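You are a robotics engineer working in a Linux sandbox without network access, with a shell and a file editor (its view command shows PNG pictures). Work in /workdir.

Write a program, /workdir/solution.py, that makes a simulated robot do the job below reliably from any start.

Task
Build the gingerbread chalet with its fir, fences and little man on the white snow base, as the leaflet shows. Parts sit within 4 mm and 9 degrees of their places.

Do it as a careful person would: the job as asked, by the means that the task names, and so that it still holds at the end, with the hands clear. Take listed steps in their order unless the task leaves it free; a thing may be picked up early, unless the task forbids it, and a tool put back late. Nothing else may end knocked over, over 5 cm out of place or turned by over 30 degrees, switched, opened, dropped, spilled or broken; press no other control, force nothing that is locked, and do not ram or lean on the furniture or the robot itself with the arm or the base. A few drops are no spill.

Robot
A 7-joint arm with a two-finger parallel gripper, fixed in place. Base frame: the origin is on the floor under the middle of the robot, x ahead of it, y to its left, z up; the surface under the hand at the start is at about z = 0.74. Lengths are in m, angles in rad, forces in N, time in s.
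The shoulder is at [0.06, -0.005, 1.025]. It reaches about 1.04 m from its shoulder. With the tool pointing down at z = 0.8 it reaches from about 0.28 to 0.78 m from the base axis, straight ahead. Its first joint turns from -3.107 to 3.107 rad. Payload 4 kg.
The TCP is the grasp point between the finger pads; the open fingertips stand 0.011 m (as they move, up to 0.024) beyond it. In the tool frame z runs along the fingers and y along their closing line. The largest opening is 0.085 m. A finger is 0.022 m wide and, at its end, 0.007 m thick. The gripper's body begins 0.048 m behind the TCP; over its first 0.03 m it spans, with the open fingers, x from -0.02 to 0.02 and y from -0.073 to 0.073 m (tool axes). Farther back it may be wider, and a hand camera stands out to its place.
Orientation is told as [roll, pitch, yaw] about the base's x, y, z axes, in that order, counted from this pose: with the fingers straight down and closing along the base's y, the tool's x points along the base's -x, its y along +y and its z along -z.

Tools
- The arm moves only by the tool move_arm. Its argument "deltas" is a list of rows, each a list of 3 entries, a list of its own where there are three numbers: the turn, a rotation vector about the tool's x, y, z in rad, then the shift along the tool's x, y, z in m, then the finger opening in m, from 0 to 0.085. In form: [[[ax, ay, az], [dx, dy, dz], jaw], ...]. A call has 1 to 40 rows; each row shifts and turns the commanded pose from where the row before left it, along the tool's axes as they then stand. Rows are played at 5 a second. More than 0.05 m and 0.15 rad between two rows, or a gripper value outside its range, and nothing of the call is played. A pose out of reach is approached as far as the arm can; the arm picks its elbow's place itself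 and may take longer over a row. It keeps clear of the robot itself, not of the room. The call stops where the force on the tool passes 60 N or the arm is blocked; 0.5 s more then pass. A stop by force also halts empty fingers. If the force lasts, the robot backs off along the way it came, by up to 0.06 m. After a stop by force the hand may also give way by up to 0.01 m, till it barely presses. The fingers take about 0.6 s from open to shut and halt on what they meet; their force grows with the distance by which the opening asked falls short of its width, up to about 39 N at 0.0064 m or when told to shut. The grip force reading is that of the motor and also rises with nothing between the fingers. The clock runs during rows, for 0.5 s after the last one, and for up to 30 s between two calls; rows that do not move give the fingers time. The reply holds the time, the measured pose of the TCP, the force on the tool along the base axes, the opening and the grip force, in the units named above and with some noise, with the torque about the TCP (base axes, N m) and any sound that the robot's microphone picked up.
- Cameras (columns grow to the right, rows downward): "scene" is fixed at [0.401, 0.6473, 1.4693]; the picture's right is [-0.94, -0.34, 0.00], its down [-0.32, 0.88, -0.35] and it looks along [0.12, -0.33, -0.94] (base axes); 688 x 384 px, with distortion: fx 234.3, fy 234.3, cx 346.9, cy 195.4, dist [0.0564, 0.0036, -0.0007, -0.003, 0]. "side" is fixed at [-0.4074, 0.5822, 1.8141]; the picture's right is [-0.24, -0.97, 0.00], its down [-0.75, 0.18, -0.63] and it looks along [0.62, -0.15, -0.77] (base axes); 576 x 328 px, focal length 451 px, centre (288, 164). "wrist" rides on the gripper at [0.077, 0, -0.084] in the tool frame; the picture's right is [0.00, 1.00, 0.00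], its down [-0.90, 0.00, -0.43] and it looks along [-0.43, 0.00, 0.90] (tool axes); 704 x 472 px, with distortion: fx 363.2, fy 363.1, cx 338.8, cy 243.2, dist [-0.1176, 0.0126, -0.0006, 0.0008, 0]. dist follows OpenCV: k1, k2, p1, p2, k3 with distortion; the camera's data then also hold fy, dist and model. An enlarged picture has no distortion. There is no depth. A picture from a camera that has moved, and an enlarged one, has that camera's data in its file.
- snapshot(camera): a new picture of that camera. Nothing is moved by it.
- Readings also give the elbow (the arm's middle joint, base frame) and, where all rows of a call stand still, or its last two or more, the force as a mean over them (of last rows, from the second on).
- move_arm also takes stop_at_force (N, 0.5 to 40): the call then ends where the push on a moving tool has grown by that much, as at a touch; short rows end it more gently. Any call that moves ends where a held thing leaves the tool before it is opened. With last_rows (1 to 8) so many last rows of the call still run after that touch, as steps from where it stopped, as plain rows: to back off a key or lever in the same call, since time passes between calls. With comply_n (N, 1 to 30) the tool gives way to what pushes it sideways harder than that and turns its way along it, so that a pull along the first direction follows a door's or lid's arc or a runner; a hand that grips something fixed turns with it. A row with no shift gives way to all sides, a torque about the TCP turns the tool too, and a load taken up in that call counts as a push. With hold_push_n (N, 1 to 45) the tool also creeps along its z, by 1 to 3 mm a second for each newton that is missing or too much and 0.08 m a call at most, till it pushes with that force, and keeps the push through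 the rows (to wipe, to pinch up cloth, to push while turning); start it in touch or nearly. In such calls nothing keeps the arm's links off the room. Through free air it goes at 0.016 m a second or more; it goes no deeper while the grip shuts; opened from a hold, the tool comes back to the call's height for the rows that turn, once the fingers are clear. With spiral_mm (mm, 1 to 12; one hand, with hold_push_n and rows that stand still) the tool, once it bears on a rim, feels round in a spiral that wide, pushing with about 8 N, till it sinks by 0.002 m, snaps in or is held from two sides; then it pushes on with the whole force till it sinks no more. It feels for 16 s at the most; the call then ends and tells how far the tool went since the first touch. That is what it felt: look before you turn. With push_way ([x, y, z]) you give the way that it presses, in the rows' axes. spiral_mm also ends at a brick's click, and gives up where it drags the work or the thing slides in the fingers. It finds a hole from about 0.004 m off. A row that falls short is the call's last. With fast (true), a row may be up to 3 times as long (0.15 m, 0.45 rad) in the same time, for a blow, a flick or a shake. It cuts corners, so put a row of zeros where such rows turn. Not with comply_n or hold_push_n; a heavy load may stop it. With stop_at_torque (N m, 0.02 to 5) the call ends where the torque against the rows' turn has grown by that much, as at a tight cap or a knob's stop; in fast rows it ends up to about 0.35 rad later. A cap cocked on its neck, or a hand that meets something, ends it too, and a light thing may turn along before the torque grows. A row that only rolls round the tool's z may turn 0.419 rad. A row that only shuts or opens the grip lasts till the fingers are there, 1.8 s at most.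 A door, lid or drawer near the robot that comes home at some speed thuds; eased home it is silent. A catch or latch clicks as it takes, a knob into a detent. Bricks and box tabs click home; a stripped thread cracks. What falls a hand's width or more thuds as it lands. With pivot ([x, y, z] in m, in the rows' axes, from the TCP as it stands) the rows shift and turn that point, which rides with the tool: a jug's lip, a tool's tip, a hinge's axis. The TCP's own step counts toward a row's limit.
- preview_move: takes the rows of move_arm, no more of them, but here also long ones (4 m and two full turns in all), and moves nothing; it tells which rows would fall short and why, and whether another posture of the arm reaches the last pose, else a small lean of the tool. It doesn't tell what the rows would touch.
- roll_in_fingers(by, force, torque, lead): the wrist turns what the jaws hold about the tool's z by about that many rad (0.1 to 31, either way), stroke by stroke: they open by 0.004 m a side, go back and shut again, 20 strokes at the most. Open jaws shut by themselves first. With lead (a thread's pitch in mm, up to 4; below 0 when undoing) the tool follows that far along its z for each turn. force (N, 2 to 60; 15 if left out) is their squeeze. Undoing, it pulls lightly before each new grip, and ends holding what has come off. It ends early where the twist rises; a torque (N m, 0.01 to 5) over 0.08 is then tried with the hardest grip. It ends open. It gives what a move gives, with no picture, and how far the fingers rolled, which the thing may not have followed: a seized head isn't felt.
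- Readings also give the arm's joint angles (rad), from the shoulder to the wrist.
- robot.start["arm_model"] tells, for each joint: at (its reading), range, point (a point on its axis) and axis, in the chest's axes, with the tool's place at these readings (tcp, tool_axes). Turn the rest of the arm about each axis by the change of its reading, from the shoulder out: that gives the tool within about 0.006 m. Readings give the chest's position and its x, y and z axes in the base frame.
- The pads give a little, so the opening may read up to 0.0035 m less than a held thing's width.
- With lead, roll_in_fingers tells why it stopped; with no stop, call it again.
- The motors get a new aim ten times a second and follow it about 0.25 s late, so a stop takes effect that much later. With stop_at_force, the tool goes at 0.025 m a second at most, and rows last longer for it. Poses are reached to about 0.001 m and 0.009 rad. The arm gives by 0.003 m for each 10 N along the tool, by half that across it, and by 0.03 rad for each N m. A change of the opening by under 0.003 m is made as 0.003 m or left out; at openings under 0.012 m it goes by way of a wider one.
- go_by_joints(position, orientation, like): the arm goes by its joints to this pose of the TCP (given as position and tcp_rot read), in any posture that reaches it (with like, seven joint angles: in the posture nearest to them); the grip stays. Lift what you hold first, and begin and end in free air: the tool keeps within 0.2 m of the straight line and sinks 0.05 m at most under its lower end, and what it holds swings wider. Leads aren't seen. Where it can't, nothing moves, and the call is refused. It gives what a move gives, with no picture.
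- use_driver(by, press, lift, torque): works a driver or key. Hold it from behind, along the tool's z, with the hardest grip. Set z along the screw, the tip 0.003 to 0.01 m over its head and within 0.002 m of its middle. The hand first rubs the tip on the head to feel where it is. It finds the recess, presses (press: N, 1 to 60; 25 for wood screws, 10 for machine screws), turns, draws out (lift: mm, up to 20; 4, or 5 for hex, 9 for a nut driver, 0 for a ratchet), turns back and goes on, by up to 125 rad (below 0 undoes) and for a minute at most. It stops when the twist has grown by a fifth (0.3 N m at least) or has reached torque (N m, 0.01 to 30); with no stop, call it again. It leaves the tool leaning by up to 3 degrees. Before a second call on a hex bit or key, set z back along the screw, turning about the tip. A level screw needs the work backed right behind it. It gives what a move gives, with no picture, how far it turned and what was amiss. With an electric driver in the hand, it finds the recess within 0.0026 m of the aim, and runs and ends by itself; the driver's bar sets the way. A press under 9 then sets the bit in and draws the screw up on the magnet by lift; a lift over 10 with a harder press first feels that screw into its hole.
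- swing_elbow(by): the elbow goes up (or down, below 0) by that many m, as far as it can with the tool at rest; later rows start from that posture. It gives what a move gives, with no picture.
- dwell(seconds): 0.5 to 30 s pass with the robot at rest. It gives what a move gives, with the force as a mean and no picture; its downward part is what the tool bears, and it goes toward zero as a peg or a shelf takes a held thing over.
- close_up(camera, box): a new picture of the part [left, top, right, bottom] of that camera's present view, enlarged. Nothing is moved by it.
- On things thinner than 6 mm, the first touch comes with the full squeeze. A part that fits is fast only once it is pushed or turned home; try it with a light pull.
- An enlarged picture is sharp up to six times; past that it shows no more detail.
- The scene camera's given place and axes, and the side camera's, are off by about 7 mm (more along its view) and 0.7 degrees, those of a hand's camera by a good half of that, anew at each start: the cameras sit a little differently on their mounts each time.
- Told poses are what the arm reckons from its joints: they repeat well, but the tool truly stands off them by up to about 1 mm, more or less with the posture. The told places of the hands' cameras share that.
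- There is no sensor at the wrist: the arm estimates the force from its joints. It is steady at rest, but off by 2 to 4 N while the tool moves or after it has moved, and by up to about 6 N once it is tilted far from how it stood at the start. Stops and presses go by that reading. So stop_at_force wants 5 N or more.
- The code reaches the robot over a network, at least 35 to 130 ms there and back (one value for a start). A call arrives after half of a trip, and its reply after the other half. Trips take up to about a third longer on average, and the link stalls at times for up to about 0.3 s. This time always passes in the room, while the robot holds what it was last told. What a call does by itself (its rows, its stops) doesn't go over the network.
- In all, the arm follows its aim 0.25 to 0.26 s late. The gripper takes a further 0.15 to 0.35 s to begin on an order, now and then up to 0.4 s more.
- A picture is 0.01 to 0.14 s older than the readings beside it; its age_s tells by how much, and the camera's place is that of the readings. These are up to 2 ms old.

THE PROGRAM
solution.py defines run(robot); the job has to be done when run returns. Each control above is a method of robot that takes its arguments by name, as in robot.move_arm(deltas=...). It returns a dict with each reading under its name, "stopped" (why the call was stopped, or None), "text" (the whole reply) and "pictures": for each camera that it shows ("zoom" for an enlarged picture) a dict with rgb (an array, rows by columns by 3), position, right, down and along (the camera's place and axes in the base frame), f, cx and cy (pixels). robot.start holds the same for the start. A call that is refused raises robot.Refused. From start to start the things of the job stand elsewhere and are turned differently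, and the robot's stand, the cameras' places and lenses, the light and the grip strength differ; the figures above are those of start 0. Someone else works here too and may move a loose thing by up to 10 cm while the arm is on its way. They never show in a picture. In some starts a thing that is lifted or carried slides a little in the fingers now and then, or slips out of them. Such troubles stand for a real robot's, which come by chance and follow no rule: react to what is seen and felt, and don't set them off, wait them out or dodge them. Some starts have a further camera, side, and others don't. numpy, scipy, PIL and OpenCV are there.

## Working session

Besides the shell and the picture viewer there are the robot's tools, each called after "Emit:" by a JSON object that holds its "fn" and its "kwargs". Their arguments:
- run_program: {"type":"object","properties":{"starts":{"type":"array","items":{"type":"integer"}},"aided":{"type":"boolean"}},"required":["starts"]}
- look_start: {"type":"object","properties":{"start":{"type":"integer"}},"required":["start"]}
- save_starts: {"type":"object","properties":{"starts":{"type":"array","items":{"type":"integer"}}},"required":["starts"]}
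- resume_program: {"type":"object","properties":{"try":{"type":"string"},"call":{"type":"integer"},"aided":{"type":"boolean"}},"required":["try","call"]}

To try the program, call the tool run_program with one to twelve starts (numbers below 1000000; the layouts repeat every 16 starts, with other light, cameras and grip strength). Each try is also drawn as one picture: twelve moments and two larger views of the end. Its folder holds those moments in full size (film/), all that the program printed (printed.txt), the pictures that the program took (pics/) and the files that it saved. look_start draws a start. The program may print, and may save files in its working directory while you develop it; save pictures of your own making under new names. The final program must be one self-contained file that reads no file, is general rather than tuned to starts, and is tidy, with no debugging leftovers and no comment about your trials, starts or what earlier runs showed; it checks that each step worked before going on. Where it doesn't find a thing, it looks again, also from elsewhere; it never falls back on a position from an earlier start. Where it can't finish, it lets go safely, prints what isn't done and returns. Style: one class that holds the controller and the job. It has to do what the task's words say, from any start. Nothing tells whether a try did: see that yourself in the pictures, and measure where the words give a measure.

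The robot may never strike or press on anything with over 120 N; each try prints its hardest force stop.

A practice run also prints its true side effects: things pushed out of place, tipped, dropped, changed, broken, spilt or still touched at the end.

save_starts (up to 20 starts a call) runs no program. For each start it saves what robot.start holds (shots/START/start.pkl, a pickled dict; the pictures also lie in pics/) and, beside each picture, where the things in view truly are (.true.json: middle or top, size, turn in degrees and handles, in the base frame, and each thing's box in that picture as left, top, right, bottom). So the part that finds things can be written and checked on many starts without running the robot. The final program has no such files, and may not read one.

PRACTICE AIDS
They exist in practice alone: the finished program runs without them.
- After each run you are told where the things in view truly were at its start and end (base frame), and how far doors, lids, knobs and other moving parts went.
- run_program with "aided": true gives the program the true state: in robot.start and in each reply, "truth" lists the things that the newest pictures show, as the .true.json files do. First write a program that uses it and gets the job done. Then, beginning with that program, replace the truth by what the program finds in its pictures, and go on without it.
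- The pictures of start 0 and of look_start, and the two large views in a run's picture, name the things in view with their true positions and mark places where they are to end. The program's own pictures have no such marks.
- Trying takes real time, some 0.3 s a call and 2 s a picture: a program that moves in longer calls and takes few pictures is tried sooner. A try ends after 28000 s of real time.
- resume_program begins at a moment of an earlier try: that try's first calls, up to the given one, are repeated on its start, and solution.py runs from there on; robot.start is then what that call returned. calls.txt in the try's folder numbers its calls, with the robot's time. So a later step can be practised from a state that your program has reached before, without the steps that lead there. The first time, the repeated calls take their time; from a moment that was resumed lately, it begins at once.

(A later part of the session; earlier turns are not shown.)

Emit:
{"fn": "resume_program", "kwargs": {"try": "010_start0", "call": 38}}

```text
start 0: the program crashed; ended at 60 s after 0 calls; force stops 0; side effects: none; picture: runs/011_start0/film.png
truly, at the start (base frame, m): snow base middle [0.442, 0.343, 0.765], turned -45.0 degrees; gingerbread gable middle [0.322, 0.506, 0.805], turned -45.0 degrees; gingerbread wall middle [0.244, 0.428, 0.781], turned -45.0 degrees; gingerbread roof middle [0.223, 0.576, 0.791], turned -45.0 degrees; white chocolate fence middle [0.619, 0.095, 0.772], turned -45.0 degrees; gingerbread gable middle [0.361, 0.544, 0.805], turned -45.0 degrees; gingerbread wall middle [0.283, 0.467, 0.781], turned -45.0 degrees; gingerbread roof middle [0.265, 0.619, 0.791], turned -45.0 degrees; white chocolate fence middle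 [0.658, 0.134, 0.772], turned -45.0 degrees; candy stick middle [0.173, 0.527, 0.766], turned -116.0 degrees; chocolate door middle [0.697, 0.173, 0.779], turned -45.0 degrees; fir half with a split top middle [0.594, 0.233, 0.79], turned -45.0 degrees; fir half with a split foot middle [0.633, 0.272, 0.799], turned -45.0 degrees; gingerbread man middle [0.534, 0.173, 0.787], turned -45.0 degrees; chalet board middle [0.435, 0.336, 0.752], turned -45.0 degrees
truly, at the end (base frame, m): snow base middle [0.442, 0.343, 0.765], turned -45.0 degrees; gingerbread gable middle [0.322, 0.506, 0.805], turned -45.0 degrees; gingerbread wall middle [0.244, 0.428, 0.781], turned -45.0 degrees; gingerbread roof middle [0.223, 0.576, 0.791], turned -45.0 degrees; white chocolate fence middle [0.619, 0.095, 0.772], turned -45.0 degrees; gingerbread gable middle [0.361, 0.544, 0.805], turned -45.0 degrees; gingerbread wall middle [0.283, 0.467, 0.781], turned -45.0 degrees; gingerbread roof middle [0.265, 0.619, 0.791], turned -45.0 degrees; white chocolate fence middle [0.658, 0.134, 0.772], turned -45.0 degrees; candy stick middle [0.173, 0.527, 0.766], turned -116.0 degrees; chocolate door middle [0.697, 0.173, 0.779], turned -45.0 degrees; fir half with a split top middle [0.594, 0.233, 0.79], turned -45.0 degrees; fir half with a split foot middle [0.633, 0.272, 0.799], turned -45.0 degrees; gingerbread man middle [0.534, 0.173, 0.787], turned -45.0 degrees; chalet board middle [0.435, 0.336, 0.752], turned -45.0 degrees; chalet leaflet middle [0.624, 0.587, 0.873], turned -51.0 degrees
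Traceback (most recent call last):
  File "solution.py", line 996, in run
    c = Dev(robot); c.restore('/workdir/runs/010_start0/F009.pk'); P = c.parts
  File "solution.py", line 941, in __init__
    super().__init__(robot)
    ~~~~~~~~~~~~~~~~^^^^^^^
  File "solution.py", line 331, in __init__
    self.wrist = self.view_of(robot.start["pictures"]["wrist"])
                              ~~~~~~~~~~~~~~~~~~~~~~~^^^^^^^^^
KeyError: 'wrist'
```

```bash
cd /workdir; ls; wc -l src/*.py; cat mk.py; cat src/a_geo.py
```

```text
a.txt
cal14.npy
cal14b.npy
cal_multi.pk
calib0.py
calib1.py
calib2.py
calib3.py
fing1.py
layouts.py
lib0.py
m1.py
m2.py
main.py
meas.py
mk.py
mont.py
pics
rect1.py
runs
shots
solution.py
src
start0
t1.py
t2.py
t3.py
tplan.py
truth.py
tspot.py
v
  321 src/a_geo.py
  406 src/b_cls.py
  196 src/c_job.py
   70 src/dev.py
   19 src/exp1.py
 1012 total
import sys
main=''.join(open('src/'+f).read() for f in ('a_geo.py','b_cls.py','c_job.py'))
open('main.py','w').write(main)
extra=''.join(open('src/'+f+'.py').read() for f in sys.argv[1:])
open('solution.py','w').write(main+extra)
"""Builds the gingerbread chalet on the snow base.

Every thing is modelled as a prism. The prisms' outlines are fitted to the edges in the wrist
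camera's pictures, and the same prisms keep the hand clear of what stands around.
Lengths are in mm, angles in rad, and poses are 4 x 4 matrices.
"""
from functools import lru_cache
from itertools import product
from types import SimpleNamespace as Record

import cv2
import numpy as np
from scipy.ndimage import gaussian_filter1d
from scipy.optimize import least_squares
from scipy.spatial.transform import Rotation


# ---------------------------------------------------------------------------------- geometry

def pose(at=(0, 0, 0), turn=(0, 0, 0)):
    """The pose with this origin and this rotation vector."""
    result = np.eye(4)
    result[:3, :3] = cv2.Rodrigues(np.array(turn, float))[0]
    result[:3, 3] = at
    return result


def frame(x, y, z, at=(0, 0, 0)):
    """The pose with these axes and this origin."""
    result = np.eye(4)
    result[:3] = np.column_stack([x, y, z, at])
    return result


def inverse(a):
    return frame(*a[:3, :3], at=-a[:3, 3] @ a[:3, :3])


def carry(a, points):
    return np.asarray(points) @ a[:3, :3].T + a[:3, 3]


def shifted(a, by):
    return pose(by) @ a


def difference(a, b):
    """The shift and the turn that lead from pose a to pose b, in a's axes."""
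    step = inverse(a) @ b
    return np.r_[step[:3, 3], Rotation.from_matrix(step[:3, :3]).as_rotvec()]


def between(a, b, share):
    step = difference(a, b) * share
    return a @ pose(step[:3], step[3:])


def unit(v):
    return v / (np.linalg.norm(v, axis=-1, keepdims=True) + 1e-12)


def dot(a, b):
    return (a * b).sum(-1)


def rectangle(width, height, x=0.0, y=0.0):
    return [(x + i * width / 2, y + j * height / 2) for i, j in ((-1, -1), (1, -1), (1, 1), (-1, 1))]


def arc(x, y, radius, first, last, count):
    angles = np.radians(np.linspace(first, last, count))
    return [(x + radius * np.cos(a), y + radius * np.sin(a)) for a in angles]


def mirrored(half):
    """A whole outline from its right half."""
    return list(half) + [(-x, y) for x, y in half[::-1] if x > 1e-6]


def prism(loops, low, high, bevel=0.0, spacing=2.0):
    """An outline in x and y (the first loop, less the others), drawn out along z.

    It holds samples of its edges, each with its direction and the normals of its two faces.
    """
    loops = [np.array(loop, float) for loop in loops]
    starts, ends, samples = [], [], []
    for k, loop in enumerate(loops):
        depth = sum(cv2.pointPolygonTest(np.float32(other), tuple(loop[0]), False) > 0
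                    for j, other in enumerate(loops) if j != k)
        if (cv2.contourArea(np.float32(loop), True) > 0) == bool(depth % 2):
            loop = loop[::-1]
        starts.append(loop)
        ends.append(np.roll(loop, -1, 0))
        sides = np.c_[ends[-1] - loop, np.zeros(len(loop))]
        normals = unit(np.cross(sides, (0, 0, 1)))
        for corner, side, normal, before in zip(loop, sides, normals, np.roll(normals, 1, 0)):
            edges = [((*corner, z), side, (0, 0, cap)) for z, cap in ((low, -1), (high, 1))]
            if np.cross(before, normal)[2] > 0:
                edges.append(((*corner, low), np.array([0, 0, high - low]), before))
            for start, along, other in edges:
                count = max(1, round(np.linalg.norm(along) / spacing))
                share = (np.arange(count)[:, None] + 0.5) / count
                facts = np.r_[unit(along), normal, other, k > 0 and other[2] == 1]
                samples.append(np.c_[start + share * along, np.tile(facts, (count, 1))])
    starts, samples = np.vstack(starts), np.vstack(samples)
    corners = np.vstack([np.c_[starts, np.full(len(starts), z)] for z in (low, high)])
    return Record(loops=loops, starts=starts, sides=np.vstack(ends) - starts, bevel=bevel,
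                  low=corners.min(0), high=corners.max(0), corners=corners,
                  points=samples[:, :3], along=samples[:, 3:6], faces=(samples[:, 6:9], samples[:, 9:12]),
                  hole_rim=samples[:, 12] > 0, cloud=np.vstack([samples[:, :3], corners]))


def covers(shape, points):
    """Which of the points lie within the prism's outline."""
    offset = points[:, None, :2] - shape.starts
    crossing = (offset[..., 1] < 0) != (offset[..., 1] < shape.sides[:, 1])
    left = offset[..., 0] * shape.sides[:, 1] < offset[..., 1] * shape.sides[:, 0]
    return (crossing & (left == (shape.sides[:, 1] > 0))).sum(1) % 2 == 1


def nearest(shape, points, limit):
    """The least distance of the points from the prism (below 0 inside), up to the limit."""
    points = points[((points > shape.low - limit) & (points < shape.high + limit)).all(1)]
    if not len(points):
        return limit
    offset = points[:, None, :2] - shape.starts
    share = np.clip(dot(offset, shape.sides) / dot(shape.sides, shape.sides), 0, 1)
    across = np.linalg.norm(offset - share[..., None] * shape.sides, axis=2).min(1)
    across[covers(shape, points)] *= -1
    along = np.maximum(shape.low[2] - points[:, 2], points[:, 2] - shape.high[2])
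    outside = np.hypot(np.maximum(across, 0), np.maximum(along, 0))
    return min(limit, (outside + np.minimum(np.maximum(across, along), 0)).min())


def clearance(movers, others, limit=12.0):
    """The least distance between two groups of bodies, up to the limit."""
    for bodies, targets in ((movers, others), (others, movers)):
        cloud = np.vstack([carry(body.pose, body.shape.cloud) for body in bodies])
        corners = np.vstack([carry(body.pose, body.shape.corners) for body in targets])
        cloud = cloud[((cloud > corners.min(0) - limit) & (cloud < corners.max(0) + limit)).all(1)]
        for body in targets:
            limit = nearest(body.shape, carry(inverse(body.pose), cloud), limit)
            if limit <= 0:
                return limit
    return limit


def first_hits(bodies, eye, rays):
    """For each ray from the eye, the number of the first body that it meets (or -1), and how far off."""
    which, distance = np.full(len(rays), -1), np.full(len(rays), np.inf)
    for k, body in enumerate(bodies):
        shape, origin = body.shape, carry(inverse(body.pose), eye)
        local = rays @ body.pose[:3, :3] + 1e-9
        bounds = np.stack([(shape.low - origin) / local, (shape.high - origin) / local])
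        enter, leave = bounds.min(0), bounds.max(0)
        near = np.flatnonzero((enter.max(1) < leave.min(1)) & (leave.min(1) > 0))
        if not len(near):
            continue
        way, enter, leave = local[near], enter[near, 2], leave[near, 2]
        offset = shape.starts - origin[:2]
        slant = way[:, :1] * shape.sides[:, 1] - way[:, 1:2] * shape.sides[:, 0] + 1e-12
        far = (offset[:, 0] * shape.sides[:, 1] - offset[:, 1] * shape.sides[:, 0]) / slant
        share = (offset[:, 0] * way[:, 1:2] - offset[:, 1] * way[:, :1]) / slant
        met = (share >= 0) & (share <= 1) & (far > np.maximum(enter, 0)[:, None]) & (far < leave[:, None])
        far = np.where(met, far, np.inf).min(1)
        far = np.where((enter > 0) & covers(shape, origin + enter[:, None] * way), enter, far)
        nearer = far < distance[near]
        which[near[nearer]], distance[near[nearer]] = k, far[nearer]
    return which, distance


def project(view, points):
    """Pixel coordinates of points in a camera's view."""
    local = carry(inverse(view.pose), points)
    flat = local[..., :2] / np.maximum(local[..., 2:], 1.0)
    radius = np.minimum(dot(flat, flat), 4.0)[..., None]
    return view.centre + view.focal * flat * (1 + view.bend[0] * radius + view.bend[1] * radius ** 2)


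def in_picture(view, pixels, margin=1):
    return ((pixels >= margin) & (pixels <= view.size - 1 - margin)).all(-1)


def sample(image, pixels):
    return cv2.remap(image, pixels.astype(np.float32), None, cv2.INTER_LINEAR, borderMode=cv2.BORDER_REPLICATE)


# ----------------------------------------------------------------------------------- the kit
# A flat part's own axes: x across it, y up from the middle of its foot, z out of its front.
# The base's and the board's axes: z up from the middle of the top, the front towards -y.

UP = np.array([0.0, 0.0, 1.0])
UPRIGHT = pose(turn=(np.pi / 2, 0, 0))
ABOUT_FACE = pose(turn=(0, np.pi, 0))
TABLE_HEIGHT, BOARD_THICKNESS, BASE_THICKNESS, SLOT_DEPTH, RAIL_HEIGHT = 740.0, 12.0, 26.0, 12.0, 8.0
GABLE_HEIGHT, ROOF_WIDTH, CANDY_RADIUS = 107.0, 78.0, 6.5

COLOURS = dict(ginger=(175, 90, 40), man=(190, 110, 40), board=(205, 150, 92), rail=(190, 135, 85),
               cream=(215, 190, 140), green=(70, 125, 45), chocolate=(65, 32, 18), candy=(215, 130, 115),
               snow=(225, 205, 190), slot=(35, 50, 70), marble=(215, 195, 175))

FIR_SIDE = [(15, 0), (15, 16.3), (30.5, 16.3), (18.5, 37.3), (25, 37.3), (13, 58), (19, 58)]
PICKETS = [corner for x in (21, 7) for corner in
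           ((x + 5.3, 30.5), (x + 5.3, 36), (x, 41), (x - 5.3, 36), (x - 5.3, 30.5))]
OUTLINES = dict(
    gable=[mirrored([(45, 0), (45, 62), (30, 77), (35.2, 82.2), (36.3, 87), (29.2, 93.7), (24.5, 92.7),
                     (19.4, 87.6), (0, GABLE_HEIGHT)])],
    wall=[rectangle(68, 58, y=29)],
    door=[mirrored([(14, 0)] + arc(0, 40, 14, 0, 90, 7))],
    roof=[rectangle(116, ROOF_WIDTH, y=39), rectangle(13, 19, -40, 43), rectangle(13, 19, 40, 43)],
    lower_fir=[mirrored(FIR_SIDE + [(9.5, 76), (4.4, 76), (4.4, 43)])],
    upper_fir=[mirrored([(4.4, 44), (4.4, 0)] + FIR_SIDE + [(0, 94)])],
    fence=[mirrored([(28, 0), (28, 30.5)] + PICKETS)],
    man=[mirrored([(15, 0), (15, 16), (17, 19), (10, 38), (10, 42.5), (21, 39.5), (24, 43), (22, 47)]
                  + arc(0, 60, 10.2, -55, 90, 7))],
)
SHAPES = {kind: prism(loops, -half, half, bevel=0.6) for kind, loops in OUTLINES.items()
          for half in [5 if kind in ("gable", "wall") else 4]}
SHAPES["candy"] = prism([arc(0, 0, CANDY_RADIUS, 0, 337.5, 16)], -55, 55, spacing=4)

CROSS = [(78 + x, 35 + y) for x, y in mirrored([(4.4, -15.4), (4.4, -4.4), (15.4, -4.4), (15.4, 4.4),
                                                (4.4, 4.4), (4.4, 15.4)])]
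BASE_RIM = [corner for k, (x, y) in enumerate(((1, 1), (-1, 1), (-1, -1), (1, -1)))
            for corner in arc(100 * x, 70 * y, 20, 90 * k, 90 * k + 90, 5)]
BASE = prism([BASE_RIM, rectangle(90.8, 90.8, -30, 30), rectangle(69.2, 69.2, -30, 30), CROSS,
              rectangle(28.8, 8.8, -30, -23.5), rectangle(56.8, 8.8, -78, -70), rectangle(56.8, 8.8, 18, -70),
              rectangle(30.8, 8.8, 78, -50)], -BASE_THICKNESS, 0, bevel=1.0)
SLOT_FLOOR = prism([rectangle(220, 156)], -SLOT_DEPTH, -0.3, spacing=30)
BOARD = prism([rectangle(780, 300)], -BOARD_THICKNESS, 0, bevel=1.0, spacing=8)
TABLE = prism([rectangle(3000, 3000)], TABLE_HEIGHT - 50, TABLE_HEIGHT, spacing=3000)
LEAFLET_ROOM = prism([[(152, -12), (700, -12), (700, 268), (264, 268)]], -400, 330, spacing=10)
SIDEWAYS = frame((0, 1, 0), (0, 0, 1), (1, 0, 0))


def in_slot(x, y, heading=0.0):
    return pose((x, y, -SLOT_DEPTH), (0, 0, heading)) @ UPRIGHT


def on_slope(heading):
    ridge = pose((-30, 30, GABLE_HEIGHT - SLOT_DEPTH), (0, 0, heading))
    return ridge @ pose(turn=(np.pi / 4, 0, 0)) @ pose((0, -ROOF_WIDTH - 1, 4))


ON_RIDGE = pose((-30, 30, GABLE_HEIGHT - SLOT_DEPTH + 11)) @ UPRIGHT

# The leaflet's steps: the kind of part, its colour, its stands on the board, its places on the base.
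STEPS = (
    ("gable", "ginger", ((-200, 40), (-200, 95)), (in_slot(-30, 70), in_slot(-30, -10))),
    ("wall", "ginger", ((-200, -15), (-200, -70)), (in_slot(-70, 30, -np.pi / 2), in_slot(10, 30, np.pi / 2))),
    ("door", "chocolate", ((300, 70),), (in_slot(-30, -23.5),)),
    ("roof", "ginger", ((-320, 20), (-320, 80)), (on_slope(-np.pi / 2), on_slope(np.pi / 2))),
    ("candy", "candy", ((-320, -50),), (ON_RIDGE,)),
    ("lower_fir", "green", ((185, 40),), (in_slot(78, 35),)),
    ("upper_fir", "green", ((185, 95),), (in_slot(78, 35, np.pi / 2),)),
    ("fence", "cream", ((300, -40), (300, 15)), (in_slot(-78, -70), in_slot(18, -70))),
    ("man", "man", ((185, -45),), (in_slot(78, -50),)),
)
TWO_FACED = ("gable", "wall", "candy", "lower_fir", "upper_fir")

# Grips by the faces: a cost, the spot (x, y) between the pads, how far past it the fingertips may reach.
FACE_GRIPS = dict(
    gable=((0, (0, 80), (18, 12)),),
    wall=((0, (0, 44), (16, 10)),),
    roof=((0, (0, 66), (12,)),),
    lower_fir=((0, (0, 54), (16, 10, 4)),),
    upper_fir=((0, (0, 84), (5, 3)), (0.3, (-18, 50), (12, 4)), (0.3, (18, 50), (12, 4))),
    fence=((0, (0, 30), (10, 7, 4)),),
    man=((0, (0, 48), (14, 8)),),
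)
# Grips by the side edges: a cost, the spot (y, z), the width there, how far past it the fingertips may reach.
EDGE_GRIPS = dict(
    door=((0, (34, 4), 28, (10, 6, 3)), (0.2, (34, 7), 28, (10, 6, 3))),
    fence=((0.3, (29, 0), 56, (9, 6, 3)),),
)
BACK_OFF, HOVER, TAKING_ROOM, LEAVING_ROOM = 55.0, 20.0, 14.0, 9.0


# ---------------------------------------------------------------------------------- the hand

TOOL_DOWN = np.diag([-1.0, 1.0, -1.0])
WIDEST, PAD_LENGTH, PAD_WIDTH = 85.0, 37.5, 22.0
LENGTHWISE = frame((1, 0, 0), (0, 0, 1), (0, -1, 0))
HAND_BODY = (
    (prism([mirrored([(20, -48), (40, -80), (40, -93)])], -20, 20, spacing=4), SIDEWAYS),
    (prism([arc(0, 0, 40, 0, 330, 12)], -250, -92, spacing=8), np.eye(4)),
    (prism([arc(0, 0, 52, 0, 315, 8)], -360, -250, spacing=12), np.eye(4)),
    (prism([[(35, -128), (35, -115), (62, -100), (58, -90), (88, -76), (100, -104)]], -15, 15, spacing=4),
     LENGTHWISE),
    (prism([rectangle(47, 100, x=58.5)], -172, -132, spacing=6), np.eye(4)),
    (prism([rectangle(23, 32, x=-43.5)], -126, -80, spacing=4), np.eye(4)),
)


def fingertip(gap):
    """How far the fingertips stand beyond the TCP at this opening."""
    return np.sqrt(57.1 ** 2 - (gap / 2 - 4.9) ** 2) - 32


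@lru_cache(maxsize=None)
def finger_shapes(gap):
    """The pads, the fingers' backs and their linkages at this opening, with their poses in the tool's axes."""
    half, tip, shut = gap / 2, fingertip(gap), 1 - gap / WIDEST
    out, back = 62 - 7 * shut, -88 + 26 * shut
    pad = prism([mirrored([(7.5, tip), (11, tip - 3.5), (11, tip - PAD_LENGTH)])], half, half + 7)
    finger = prism([[(half + 7, tip - 6), (half + 13, tip - 10), (half + 14, tip - 38), (half + 7, tip - 38)]], -8, 8)
    linkage = prism([[(half + 1.5, tip - 39), (half + 14, tip - 37), (half + 30, tip - 43), (half + 34, tip - 52),
                      (out + 8, back), (out, back - 9), (8, -90), (8, -72)]], -20, 20, spacing=3)
    return [(shape, pose(turn=(0, 0, turn)) @ axes) for turn in (0, np.pi)
            for shape, axes in ((pad, LENGTHWISE), (finger, SIDEWAYS), (linkage, SIDEWAYS))]


def solid(shape, where, colour=None):
    return Record(shape=shape, pose=where, colour=colour)


def hand(tool, gap, whole=True):
    """The hand's bodies at this pose and opening; only the fingers and the palm unless whole."""
    shapes = finger_shapes(int(round(gap))) + list(HAND_BODY if whole else HAND_BODY[:1])
    return [solid(shape, tool @ where) for shape, where in shapes]
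```

```bash
cd /workdir; cat src/b_cls.py
```

```text
# ----------------------------------------------------------------------------------- the job

class ChaletBuilder:
    """Looks, plans and moves: takes the parts from their stands and builds the chalet."""

    def __init__(self, robot):
        self.robot = robot
        self.read(robot.start)
        self.aim, self.jaw = self.tool, min(self.gap, WIDEST)
        self.wrist = self.view_of(robot.start["pictures"]["wrist"])
        self.mount = inverse(self.tool) @ self.wrist.pose
        model, chest = robot.start["arm_model"], 1000 * np.array(robot.start["chest position"])
        self.arm = Record(rest=np.array(model["at"]), limits=np.array(model["range"]),
                          points=1000 * np.array(model["point"]) + chest, axes=unit(np.array(model["axis"])),
                          tool=frame(*model["tool_axes"], at=1000 * np.array(model["tcp"]) + chest))
        self.table = solid(TABLE, np.eye(4), "marble")
        self.board = self.base = self.held = None
        self.rails, self.parts = [], []
        self.random = np.random.default_rng(0)

    # ------------------------------------------------------------------------------ the arm

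    def read(self, reply):
        turn = Rotation.from_euler("xyz", reply["tcp_rot"]).as_matrix() @ TOOL_DOWN
        self.tool = frame(*turn.T, at=1000 * np.array(reply["position"]))
        self.gap = 1000 * reply["finger_gap"]
        self.joints = np.array(reply["joint angles"])
        self.force = np.array(reply["ft_force"])
        self.stopped = reply.get("stopped")

    def chain(self, joints):
        """The tool's pose and each joint's point and axis at these joint angles."""
        arm, total, points, axes = self.arm, np.eye(4), [], []
        for point, axis, angle in zip(arm.points, arm.axes, joints - arm.rest):
            points.append(carry(total, point))
            axes.append(total[:3, :3] @ axis)
            step = pose(turn=axis * angle)
            step[:3, 3] = point - step[:3, :3] @ point
            total = total @ step
        return total @ arm.tool, np.array(points), np.array(axes)

    def posture(self, tool):
        """Joint angles, elbow up, that reach this pose with some room to spare, or None."""
        wrist = tool[:3, 3] - 310 * tool[:3, 2] - self.arm.points[1]
        if np.linalg.norm(wrist) > 733:
            return None
        bearing, heading = np.arctan2(wrist[1], wrist[0]), np.arctan2(-tool[0, 1], tool[1, 1])
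        joints = np.array([bearing, 0.6, 0, 1.3, 0, 1.2, (heading - bearing) % (2 * np.pi) - np.pi])
        free = [0, 1, 3, 4, 5, 6]
        for _ in range(30):
            now, points, axes = self.chain(joints)
            error = np.r_[tool[:3, 3] - now[:3, 3], 300 * now[:3, :3] @ difference(now, tool)[3:]]
            if np.linalg.norm(error) < 0.3:
                joints[6] = (joints[6] + np.pi) % (2 * np.pi) - np.pi
                room = np.minimum(joints - self.arm.limits[:, 0], self.arm.limits[:, 1] - joints)
                return joints if room.min() > 0.08 and joints[5] > 0.15 else None
            slope = np.r_[np.cross(axes, now[:3, 3] - points).T, 300 * axes.T][:, free]
            step = slope.T @ np.linalg.solve(slope @ slope.T + 10 * np.eye(6), error)
            joints[free] += step * min(1, 0.5 / abs(step).max())
        return None

    def follow(self, path, jaw=None, step=35.0, rest=0, **options):
        """Moves through the poses in straight lines. Tells whether it got to the end without a stop."""
        self.jaw = self.jaw if jaw is None else min(jaw, WIDEST)
        rows = []
        for target in path:
            start, whole = self.aim, difference(self.aim, target)
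            count = int(max(np.linalg.norm(whole[:3]) / step, np.linalg.norm(whole[3:]) / 0.13)) + 1
            for k in range(count):
                ahead = between(start, target, (k + 1) / count)
                change, self.aim = difference(self.aim, ahead), ahead
                rows.append([change[3:].tolist(), (change[:3] / 1000).tolist(), self.jaw / 1000])
        rows += [[[0, 0, 0], [0, 0, 0], self.jaw / 1000]] * rest
        for first in range(0, len(rows), 40):
            self.read(self.robot.move_arm(deltas=rows[first:first + 40], **options))
            if self.stopped:
                break
        miss = difference(self.aim, self.tool)
        arrived = not self.stopped and np.linalg.norm(miss[:3]) < 4 and np.linalg.norm(miss[3:]) < 0.03
        if not arrived:
            self.aim = self.tool
        return arrived

    def set_jaw(self, jaw):
        self.follow([], jaw, rest=1)

    def settle(self, target, within=0.2, tries=5):
        """Goes to a pose, and corrects the aim till the tool reads level with it sideways."""
        self.follow([target], step=10)
        for _ in range(tries):
            miss = target[:3, 3] - self.tool[:3, 3]
            if self.stopped or np.abs(miss[:2]).max() < within:
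                break
            self.follow([shifted(self.aim, (0.7 * miss[0], 0.7 * miss[1], 0))])

    def load(self, tool, gap=None):
        """The bodies that move with the tool at this pose."""
        bodies = hand(tool, self.gap if gap is None else gap)
        if self.held:
            bodies.append(solid(self.held.shape, tool @ inverse(self.held.grip)))
        return bodies

    def aloft(self, tool, height):
        """The pose over this one at which all of the load is above the height, drawn in till it is in reach."""
        lowest = min(carry(body.pose, body.shape.corners)[:, 2].min() for body in self.load(tool, 0))
        tool = shifted(tool, UP * max(0.0, height - lowest))
        inward = unit((self.arm.points[1] - tool[:3, 3]) * (1, 1, 0))
        for pull in range(0, 120, 10):
            joints = self.posture(shifted(tool, inward * pull))
            if joints is not None:
                return shifted(tool, inward * pull), joints
        return tool, None

    def travel(self, target, jaw=None):
        """Goes to a pose over the top of all things. Tells whether it got there."""
        things = self.obstacles()
        near = difference(self.aim, target)
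        if np.linalg.norm(near[:3]) < 150 and np.linalg.norm(near[3:]) < 0.4:
            gaps = (self.gap, self.gap if jaw is None else jaw)
            if all(clearance(self.load(between(self.aim, target, share), gap), things) > 8
                   for share in np.linspace(0.1, 1, 7) for gap in gaps):
                return self.follow([target], jaw)
        top = max([TABLE_HEIGHT + 120] + [carry(part.pose, part.shape.corners)[:, 2].max()
                                           for part in self.parts if part is not self.held])
        for extra in (25, 50, 80, 120, 170):
            (start, first), (end, last) = self.aloft(self.aim, top + extra), self.aloft(target, top + extra)
            if last is None:
                return False
            first = self.joints if first is None else first
            count = int(np.abs(last - first).max() / 0.12) + 2
            arch = [self.chain(first + (last - first) * k / count)[0] for k in range(1, count)]
            if all(clearance(self.load(tool), things, 20) >= 15 for tool in arch[::2]):
                break
        if not self.follow([start], step=25) or not self.follow(arch + [end], jaw):
            return False
        return self.follow([target], step=25, stop_at_force=25)

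    def straighten(self):
        """Brings the arm into the posture that the plans count on."""
        tool, joints = self.aloft(self.tool, TABLE_HEIGHT + 280)
        self.follow([tool], WIDEST)
        if joints is not None:
            angles = Rotation.from_matrix(tool[:3, :3] @ TOOL_DOWN).as_euler("xyz")
            self.read(self.robot.go_by_joints(position=(tool[:3, 3] / 1000).tolist(),
                                              orientation=angles.tolist(), like=joints.tolist()))
            self.aim = tool

    # ---------------------------------------------------------------------------- the scene

    def scene(self):
        """All bodies that a camera may see, as far as they are known."""
        bodies = [self.table] + [body for body in (self.board, self.base) if body] + self.rails
        if self.base:
            bodies.append(solid(SLOT_FLOOR, self.base.pose, "slot"))
        return bodies + [part for part in self.parts if not part.lost]

    def obstacles(self, without=None):
        bodies = [body for body in self.scene() if body is not without and body is not self.held]
        return bodies + ([solid(LEAFLET_ROOM, self.board.pose @ SIDEWAYS)] if self.board else [])

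    def relocate(self, body, where):
        """Gives a body a new pose; the parts built on the base go with it."""
        if body is self.base:
            motion = where @ inverse(body.pose)
            for part in self.parts:
                if part.place is not None:
                    part.pose = motion @ part.pose
        body.pose = where

    def lay_out(self):
        """Expects each part in its stand on the board."""
        self.rails, self.parts = [], []
        for kind, colour, stands, _ in STEPS:
            shape = SHAPES[kind]
            for x, y in stands:
                stand = self.board.pose @ pose((x, y, 0))
                if kind == "candy":
                    cradle = prism([rectangle(10, 24)], 0, 12, spacing=5)
                    self.rails += [solid(cradle, stand @ pose((side, 0, 0)), "rail") for side in (-35, 35)]
                    stand = stand @ pose((0, 0, 14.5), (0, 0, np.pi / 2))
                else:
                    foot = 2 * shape.corners[shape.corners[:, 1] < 1, 0].max()
                    rail = prism([rectangle(min(foot, 104), 8)], 0, RAIL_HEIGHT, spacing=5)
                    self.rails += [solid(rail, stand @ pose((0, side * (shape.high[2] + 4.5), 0)), "rail")
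                                   for side in (-1, 1)]
                self.parts.append(Record(kind=kind, shape=shape, colour=colour, stand=stand @ UPRIGHT,
                                         pose=stand @ UPRIGHT, grip=None, place=None, lost=False))

    # -------------------------------------------------------------------------------- seeing

    @staticmethod
    def view_of(picture, where=None):
        if where is None:
            where = frame(picture["right"], picture["down"], picture["along"], 1000 * np.array(picture["position"]))
            where[:3, :3] = Rotation.from_matrix(where[:3, :3]).as_matrix()
        rgb = np.asarray(picture["rgb"], np.float32)
        return Record(pose=where, focal=picture["f"], centre=np.array([picture["cx"], picture["cy"]]) - 0.5,
                      bend=picture.get("dist", (0, 0)), size=np.array(rgb.shape[1::-1]), hand=[],
                      tone=np.log(cv2.GaussianBlur(rgb, (0, 0), 0.7) + 12))

    def look(self, points=None):
        """A picture from the wrist camera, enlarged to these points."""
        self.wrist.pose = self.tool @ self.mount
        low, high = np.zeros(2), self.wrist.size - 1.0
        if points is not None:
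            pixels = project(self.wrist, points)
            half = np.maximum(np.ptp(np.clip(pixels, low, high), axis=0) / 2 + 10, high / 10)
            middle = (np.clip(pixels, low, high).min(0) + np.clip(pixels, low, high).max(0)) / 2
            low, high = np.maximum(middle - half, low), np.minimum(middle + half, high)
        reply = self.robot.close_up(camera="wrist", box=[int(v) for v in (*low, *high)])
        view = self.view_of(reply["pictures"]["zoom"], self.wrist.pose)
        view.tool, view.hand = self.tool, hand(self.tool, self.gap, whole=False)
        return view

    def edges(self, body, view, reach):
        """The points of a body's outline that a view shows, and how well the picture's edges beside each suit it."""
        shape, turn, eye = body.shape, body.pose[:3, :3], view.pose[:3, 3]
        points = carry(body.pose, shape.points)
        rays = unit(points - eye)
        side, cap = (normals @ turn.T for normals in shape.faces)
        outline = np.where(shape.hole_rim, dot(cap, rays) < 0, dot(side, rays) * dot(cap, rays) < 0)
        along = shape.along @ turn.T
        outward = np.cross(along, rays)
        keep = outline & in_picture(view, project(view, points), 6) & (np.linalg.norm(outward, axis=1) > 0.2)
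        points, along, outward, side, cap = points[keep], along[keep], unit(outward[keep]), side[keep], cap[keep]
        rim = shape.hole_rim[keep]
        outward *= np.sign(dot(outward, side + cap * ~rim[:, None]))[:, None]
        depth = np.linalg.norm(points - eye, axis=1)

        bodies = [body] + [other for other in self.scene() if other is not body] + view.hand
        probes = np.vstack([points + outward * by for by in (-0.8, 0.05, 1.0)])
        which, far = (found.reshape(3, -1) for found in first_hits(bodies, eye, unit(probes - eye)))
        tones = np.log(np.array([COLOURS[other.colour or body.colour] for other in bodies], float) + 12)
        contrast = tones[0] - tones[which[2]]
        weights = contrast - 0.93 * contrast.mean(1, keepdims=True)
        keep = (which[0] == 0) & (which[2] > 0) & (far[1:] > depth - 1).all(0) & (dot(weights, contrast) > 0.02)
        if not keep.any():
            return None
        weights = weights[keep] / dot(weights, contrast)[keep, None]
        inset = shape.bevel * ~rim * np.minimum(abs(dot(outward, side)), abs(dot(outward, cap)))
        points, along, outward = (points - outward * inset[:, None])[keep], along[keep], outward[keep]

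        pixel = np.median(depth[keep]) / view.focal
        blur = max(1.2 * pixel, reach / 14, 0.12)
        offsets = np.linspace(-reach - 3 * blur, reach + 3 * blur, 121)
        line = points[:, None] + offsets[:, None] * outward[:, None]
        tone = sum(sample(view.tone, project(view, line + by * along[:, None])) for by in (-0.6, 0, 0.6)) / 3
        width = blur / (offsets[1] - offsets[0])
        strength = -2.9 * width * gaussian_filter1d(dot(tone, weights[:, None]), width, axis=1, order=1)
        return Record(points=points, outward=outward, strength=strength, span=np.full(len(points), offsets[-1]),
                      blur=np.full(len(points), blur))

    def fit(self, body, views, spread, reach, pivot=(0, 0, 0)):
        """Moves a body till its outline lies on the views' edges; gives the share of the outline that does.

        The spread tells how far off it may be along and about its own axes, the reach how far its edges may be.
        """
        spread, expected, support = np.maximum(spread, 1e-5), body.pose @ pose(pivot), 0.0
        for stage, span in enumerate([reach] + [span for span in (4.0, 2.0, 1.2) if span < reach]):
            found = [edges for edges in (self.edges(body, view, span) for view in views) if edges]
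            if sum(len(edges.points) for edges in found) < 8:
                return 0.0
            edges = Record(**{name: np.concatenate([vars(e)[name] for e in found]) for name in vars(found[0])})
            axes, rows = body.pose @ pose(pivot), np.arange(len(edges.points))
            outward = edges.outward @ axes[:3, :3]
            slope = np.c_[outward, np.cross(carry(inverse(axes), edges.points), outward)]
            offsets = np.linspace(-1, 1, 121) * edges.span[:, None]
            strength, drift, step = edges.strength, difference(expected, axes), np.zeros(6)
            if stage == 0:
                guesses = self.random.normal(size=(4000, 6)) * self.random.uniform(0.2, 1.3, (4000, 1))
                columns = np.rint(60 + 60 * (guesses * spread) @ slope.T / edges.span).astype(int)
                merit = gaussian_filter1d(np.clip(strength, 0, 0.8), 2.0, axis=1)[rows, np.clip(columns, 0, 120)]
                step = spread * guesses[np.argmax(merit.mean(1) - 0.002 * dot(guesses, guesses))]
            before, after = np.roll(strength, 1, 1), np.roll(strength, -1, 1)
            peaks = (strength > 0.25) & (strength >= before) & (strength > after)
            bend = np.where(peaks, 2 * strength - before - after, 1.0)
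            offsets = offsets + peaks * (after - before) / (2 * bend) * edges.span[:, None] / 60
            for slack in np.geomspace(span / 4, max(span / 10, 0.15), 6):
                slack = np.maximum(slack, 0.7 * edges.blur)[:, None]
                miss = offsets - (slope @ step)[:, None]
                merit = peaks * np.minimum(strength / 0.6, 1) * np.exp(-0.5 * (miss / slack) ** 2)
                best = merit.argmax(1)
                weighted = slope.T * merit[rows, best] / (2 * slack[:, 0]) ** 2
                step = np.linalg.solve(weighted @ slope + np.diag(spread ** -2.0),
                                       weighted @ offsets[rows, best] - drift / spread ** 2)
            self.relocate(body, axes @ pose(step[:3], step[3:]) @ inverse(pose(pivot)))
            miss = abs(offsets - (slope @ step)[:, None])
            support = (peaks & (miss < np.maximum(0.45, 1.2 * edges.blur)[:, None])).any(1).mean()
        return support

    @staticmethod
    def from_above(view, image, height, corner, size, cell):
        """An image of a view as a map of the level plane at this height, and where the map is in the view."""
        x, y = np.meshgrid(corner[0] + cell * np.arange(size[0]), corner[1] + cell * np.arange(size[1]))
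        points = np.dstack([x, y, np.full(x.shape, height)])
        pixels = project(view, points)
        return sample(image, pixels), in_picture(view, pixels) & (carry(inverse(view.pose), points)[..., 2] > 50)

    @staticmethod
    def match(chart, corner, cell, layers, headings):
        """The best place and heading on a map for a pattern of weighted outlines: (merit, x, y, heading)."""
        radius = int(max(np.hypot(*np.vstack(loops).T).max() for loops, _ in layers) / cell) + 2
        best = (-np.inf,)
        for heading in headings:
            pattern = np.zeros((2 * radius + 1,) * 2, np.float32)
            for loops, weight in layers:
                mask = np.zeros(pattern.shape, np.uint8)
                turned = [np.array(loop) @ pose(turn=(0, 0, heading))[:2, :2].T for loop in loops]
                cv2.fillPoly(mask, [np.int32(16 * (loop / cell + radius)) for loop in turned], 255, cv2.LINE_AA, 4)
                pattern += weight * (mask / mask.sum(dtype=np.float32))
            merit = cv2.filter2D(np.float32(chart), -1, pattern, borderType=cv2.BORDER_CONSTANT)
            _, top, _, (column, row) = cv2.minMaxLoc(merit)
            best = max(best, (top, corner[0] + cell * column, corner[1] + cell * row, heading))
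        return best

    def spot_base(self, view):
        """Where a view shows the base's pattern of dark slots in white: (merit, pose)."""
        corner, cell, height = (100, -700), 4.0, TABLE_HEIGHT + BOARD_THICKNESS + BASE_THICKNESS
        tone, seen = self.from_above(view, view.tone, height, corner, (225, 375), cell)
        red = tone[..., 0]
        around = cv2.morphologyEx(red, cv2.MORPH_CLOSE, np.ones((7, 7), np.uint8))
        chart = np.clip(around - red, 0, 1) * seen
        merit, x, y, heading = self.match(chart, corner, cell, ((BASE.loops[1:], 1), (BASE.loops, -2)),
                                          np.radians(np.arange(0, 360, 4)))
        return merit, pose((x, y, height), (0, 0, heading))

    def spot_board(self, views):
        """Where the views show the tan board round the base, its back away from the robot."""
        corner, cell, total, count = self.base.pose[:2, 3] - 600, 4.0, 0, 1e-6
        height = self.base.pose[2, 3] - BASE_THICKNESS
        for view in views:
            tan = view.tone[..., 0] - view.tone[..., 2]
            white = np.median(sample(tan, project(view, carry(self.base.pose, SLOT_FLOOR.points))[None]))
            chart, seen = self.from_above(view, np.clip((tan - white) / 0.15 - 1.5, -1, 1), height,
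                                          corner, (300, 300), cell)
            total, count = total + chart * seen, count + seen
        rims = [rectangle(780 + grow, 300 + grow) for grow in (-60, 0, 50)]
        _, x, y, heading = self.match(total / count, corner, cell, ((rims[:2], 1), (rims[1:], -1)),
                                      np.radians(np.arange(0, 180, 1.0)))
        if np.dot((x, y), (-np.sin(heading), np.cos(heading))) < 0:
            heading += np.pi
        return pose((x, y, height), (0, 0, heading))

    def vantage(self, point, distance, heading=0.0, lean=0.0):
        """A free tool pose from which the camera looks at a point, or None.

        The heading counts from the camera's being on the hand's far side, the lean from looking straight down.
        """
        bearing = np.arctan2(point[1], point[0])
        for turn, further in product((0, 0.4, -0.4, 0.8, -0.8, 1.3, -1.3), (0, 50)):
            camera = pose(point, (0, 0, bearing + heading + turn + np.pi / 2)) @ pose(turn=(np.pi + lean, 0, 0))
            tool = camera @ pose((0, 0, -distance - further), (0, 0, np.pi)) @ inverse(self.mount)
            if self.posture(tool) is not None and clearance(self.load(tool, WIDEST), self.obstacles(), 20) >= 20:
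                return tool
        return None

    def look_at(self, point, distance, heading=0.0, lean=0.0, points=None):
        """Goes to where the camera sees a point and takes a picture; None where it can't get there."""
        tool = self.vantage(point, distance, heading, lean)
        if tool is None or not self.travel(tool, None if self.held else WIDEST):
            return None
        return self.look(points)

    def survey(self):
        """Finds the base and the board, and how the wrist camera sits on its mount."""
        views = [self.view_of(picture) for picture in self.robot.start["pictures"].values()]
        self.straighten()
        for _, where in sorted((self.spot_base(view) for view in views), key=lambda found: -found[0]):
            self.base = solid(BASE, where, "snow")
            view = self.look_at(where[:3, 3], 420)
            if view:
                merit, self.base.pose = self.spot_base(view)
                if self.fit(self.base, [view], (5, 5, 4, 0.004, 0.004, 0.04), 14) > 0.5:
                    break
        else:
            return False
        self.board = solid(BOARD, self.spot_board([view] + views[:1]), "board")
        self.lay_out()
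        self.calibrate()
        self.board.pose[2, 3] = self.base.pose[2, 3] - BASE_THICKNESS
        views = [self.look_at(carry(self.board.pose, (x, -10, 0)), 340) for x in (250, -250)]
        if self.fit(self.board, [view for view in views if view], (8, 8, 0.3, 0, 0, 0.02), 25) < 0.4:
            return False
        self.lay_out()
        return True

    def calibrate(self):
        """Sees the base from several sides and finds the camera's mount that makes the views agree."""
        sights = []
        for heading, lean in ((-1.5, -0.1), (-1.5, 0.55), (0, 0.55), (0, -0.1), (1.5, -0.1), (1.5, 0.55)):
            view = self.look_at(self.base.pose[:3, 3], 235, heading, lean, carry(self.base.pose, BASE.corners))
            if view and self.fit(self.base, [view], (5, 5, 4, 0.01, 0.01, 0.015), 16) > 0.5:
                sights.append((view.tool, inverse(view.pose) @ self.base.pose))
        mount, base = self.mount, self.base.pose
        heading = np.arctan2(base[1, 0], base[0, 0])

        def poses(x):
            return mount @ pose(x[:3], x[3:6] / 200), pose(base[:3, 3] + x[6:9], (0, 0, heading + x[9] / 200))

        def misses(x):
            trial, where = poses(x)
            return np.concatenate([difference(where, tool @ trial @ seen) * (1, 1, 1, 150, 150, 150)
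                                   for tool, seen in sights] + [x[:3] / 12, x[3:6] / 5, x[6:] / 100])

        self.mount, self.base.pose = poses(least_squares(misses, np.zeros(10), loss="soft_l1", f_scale=0.6).x)
```

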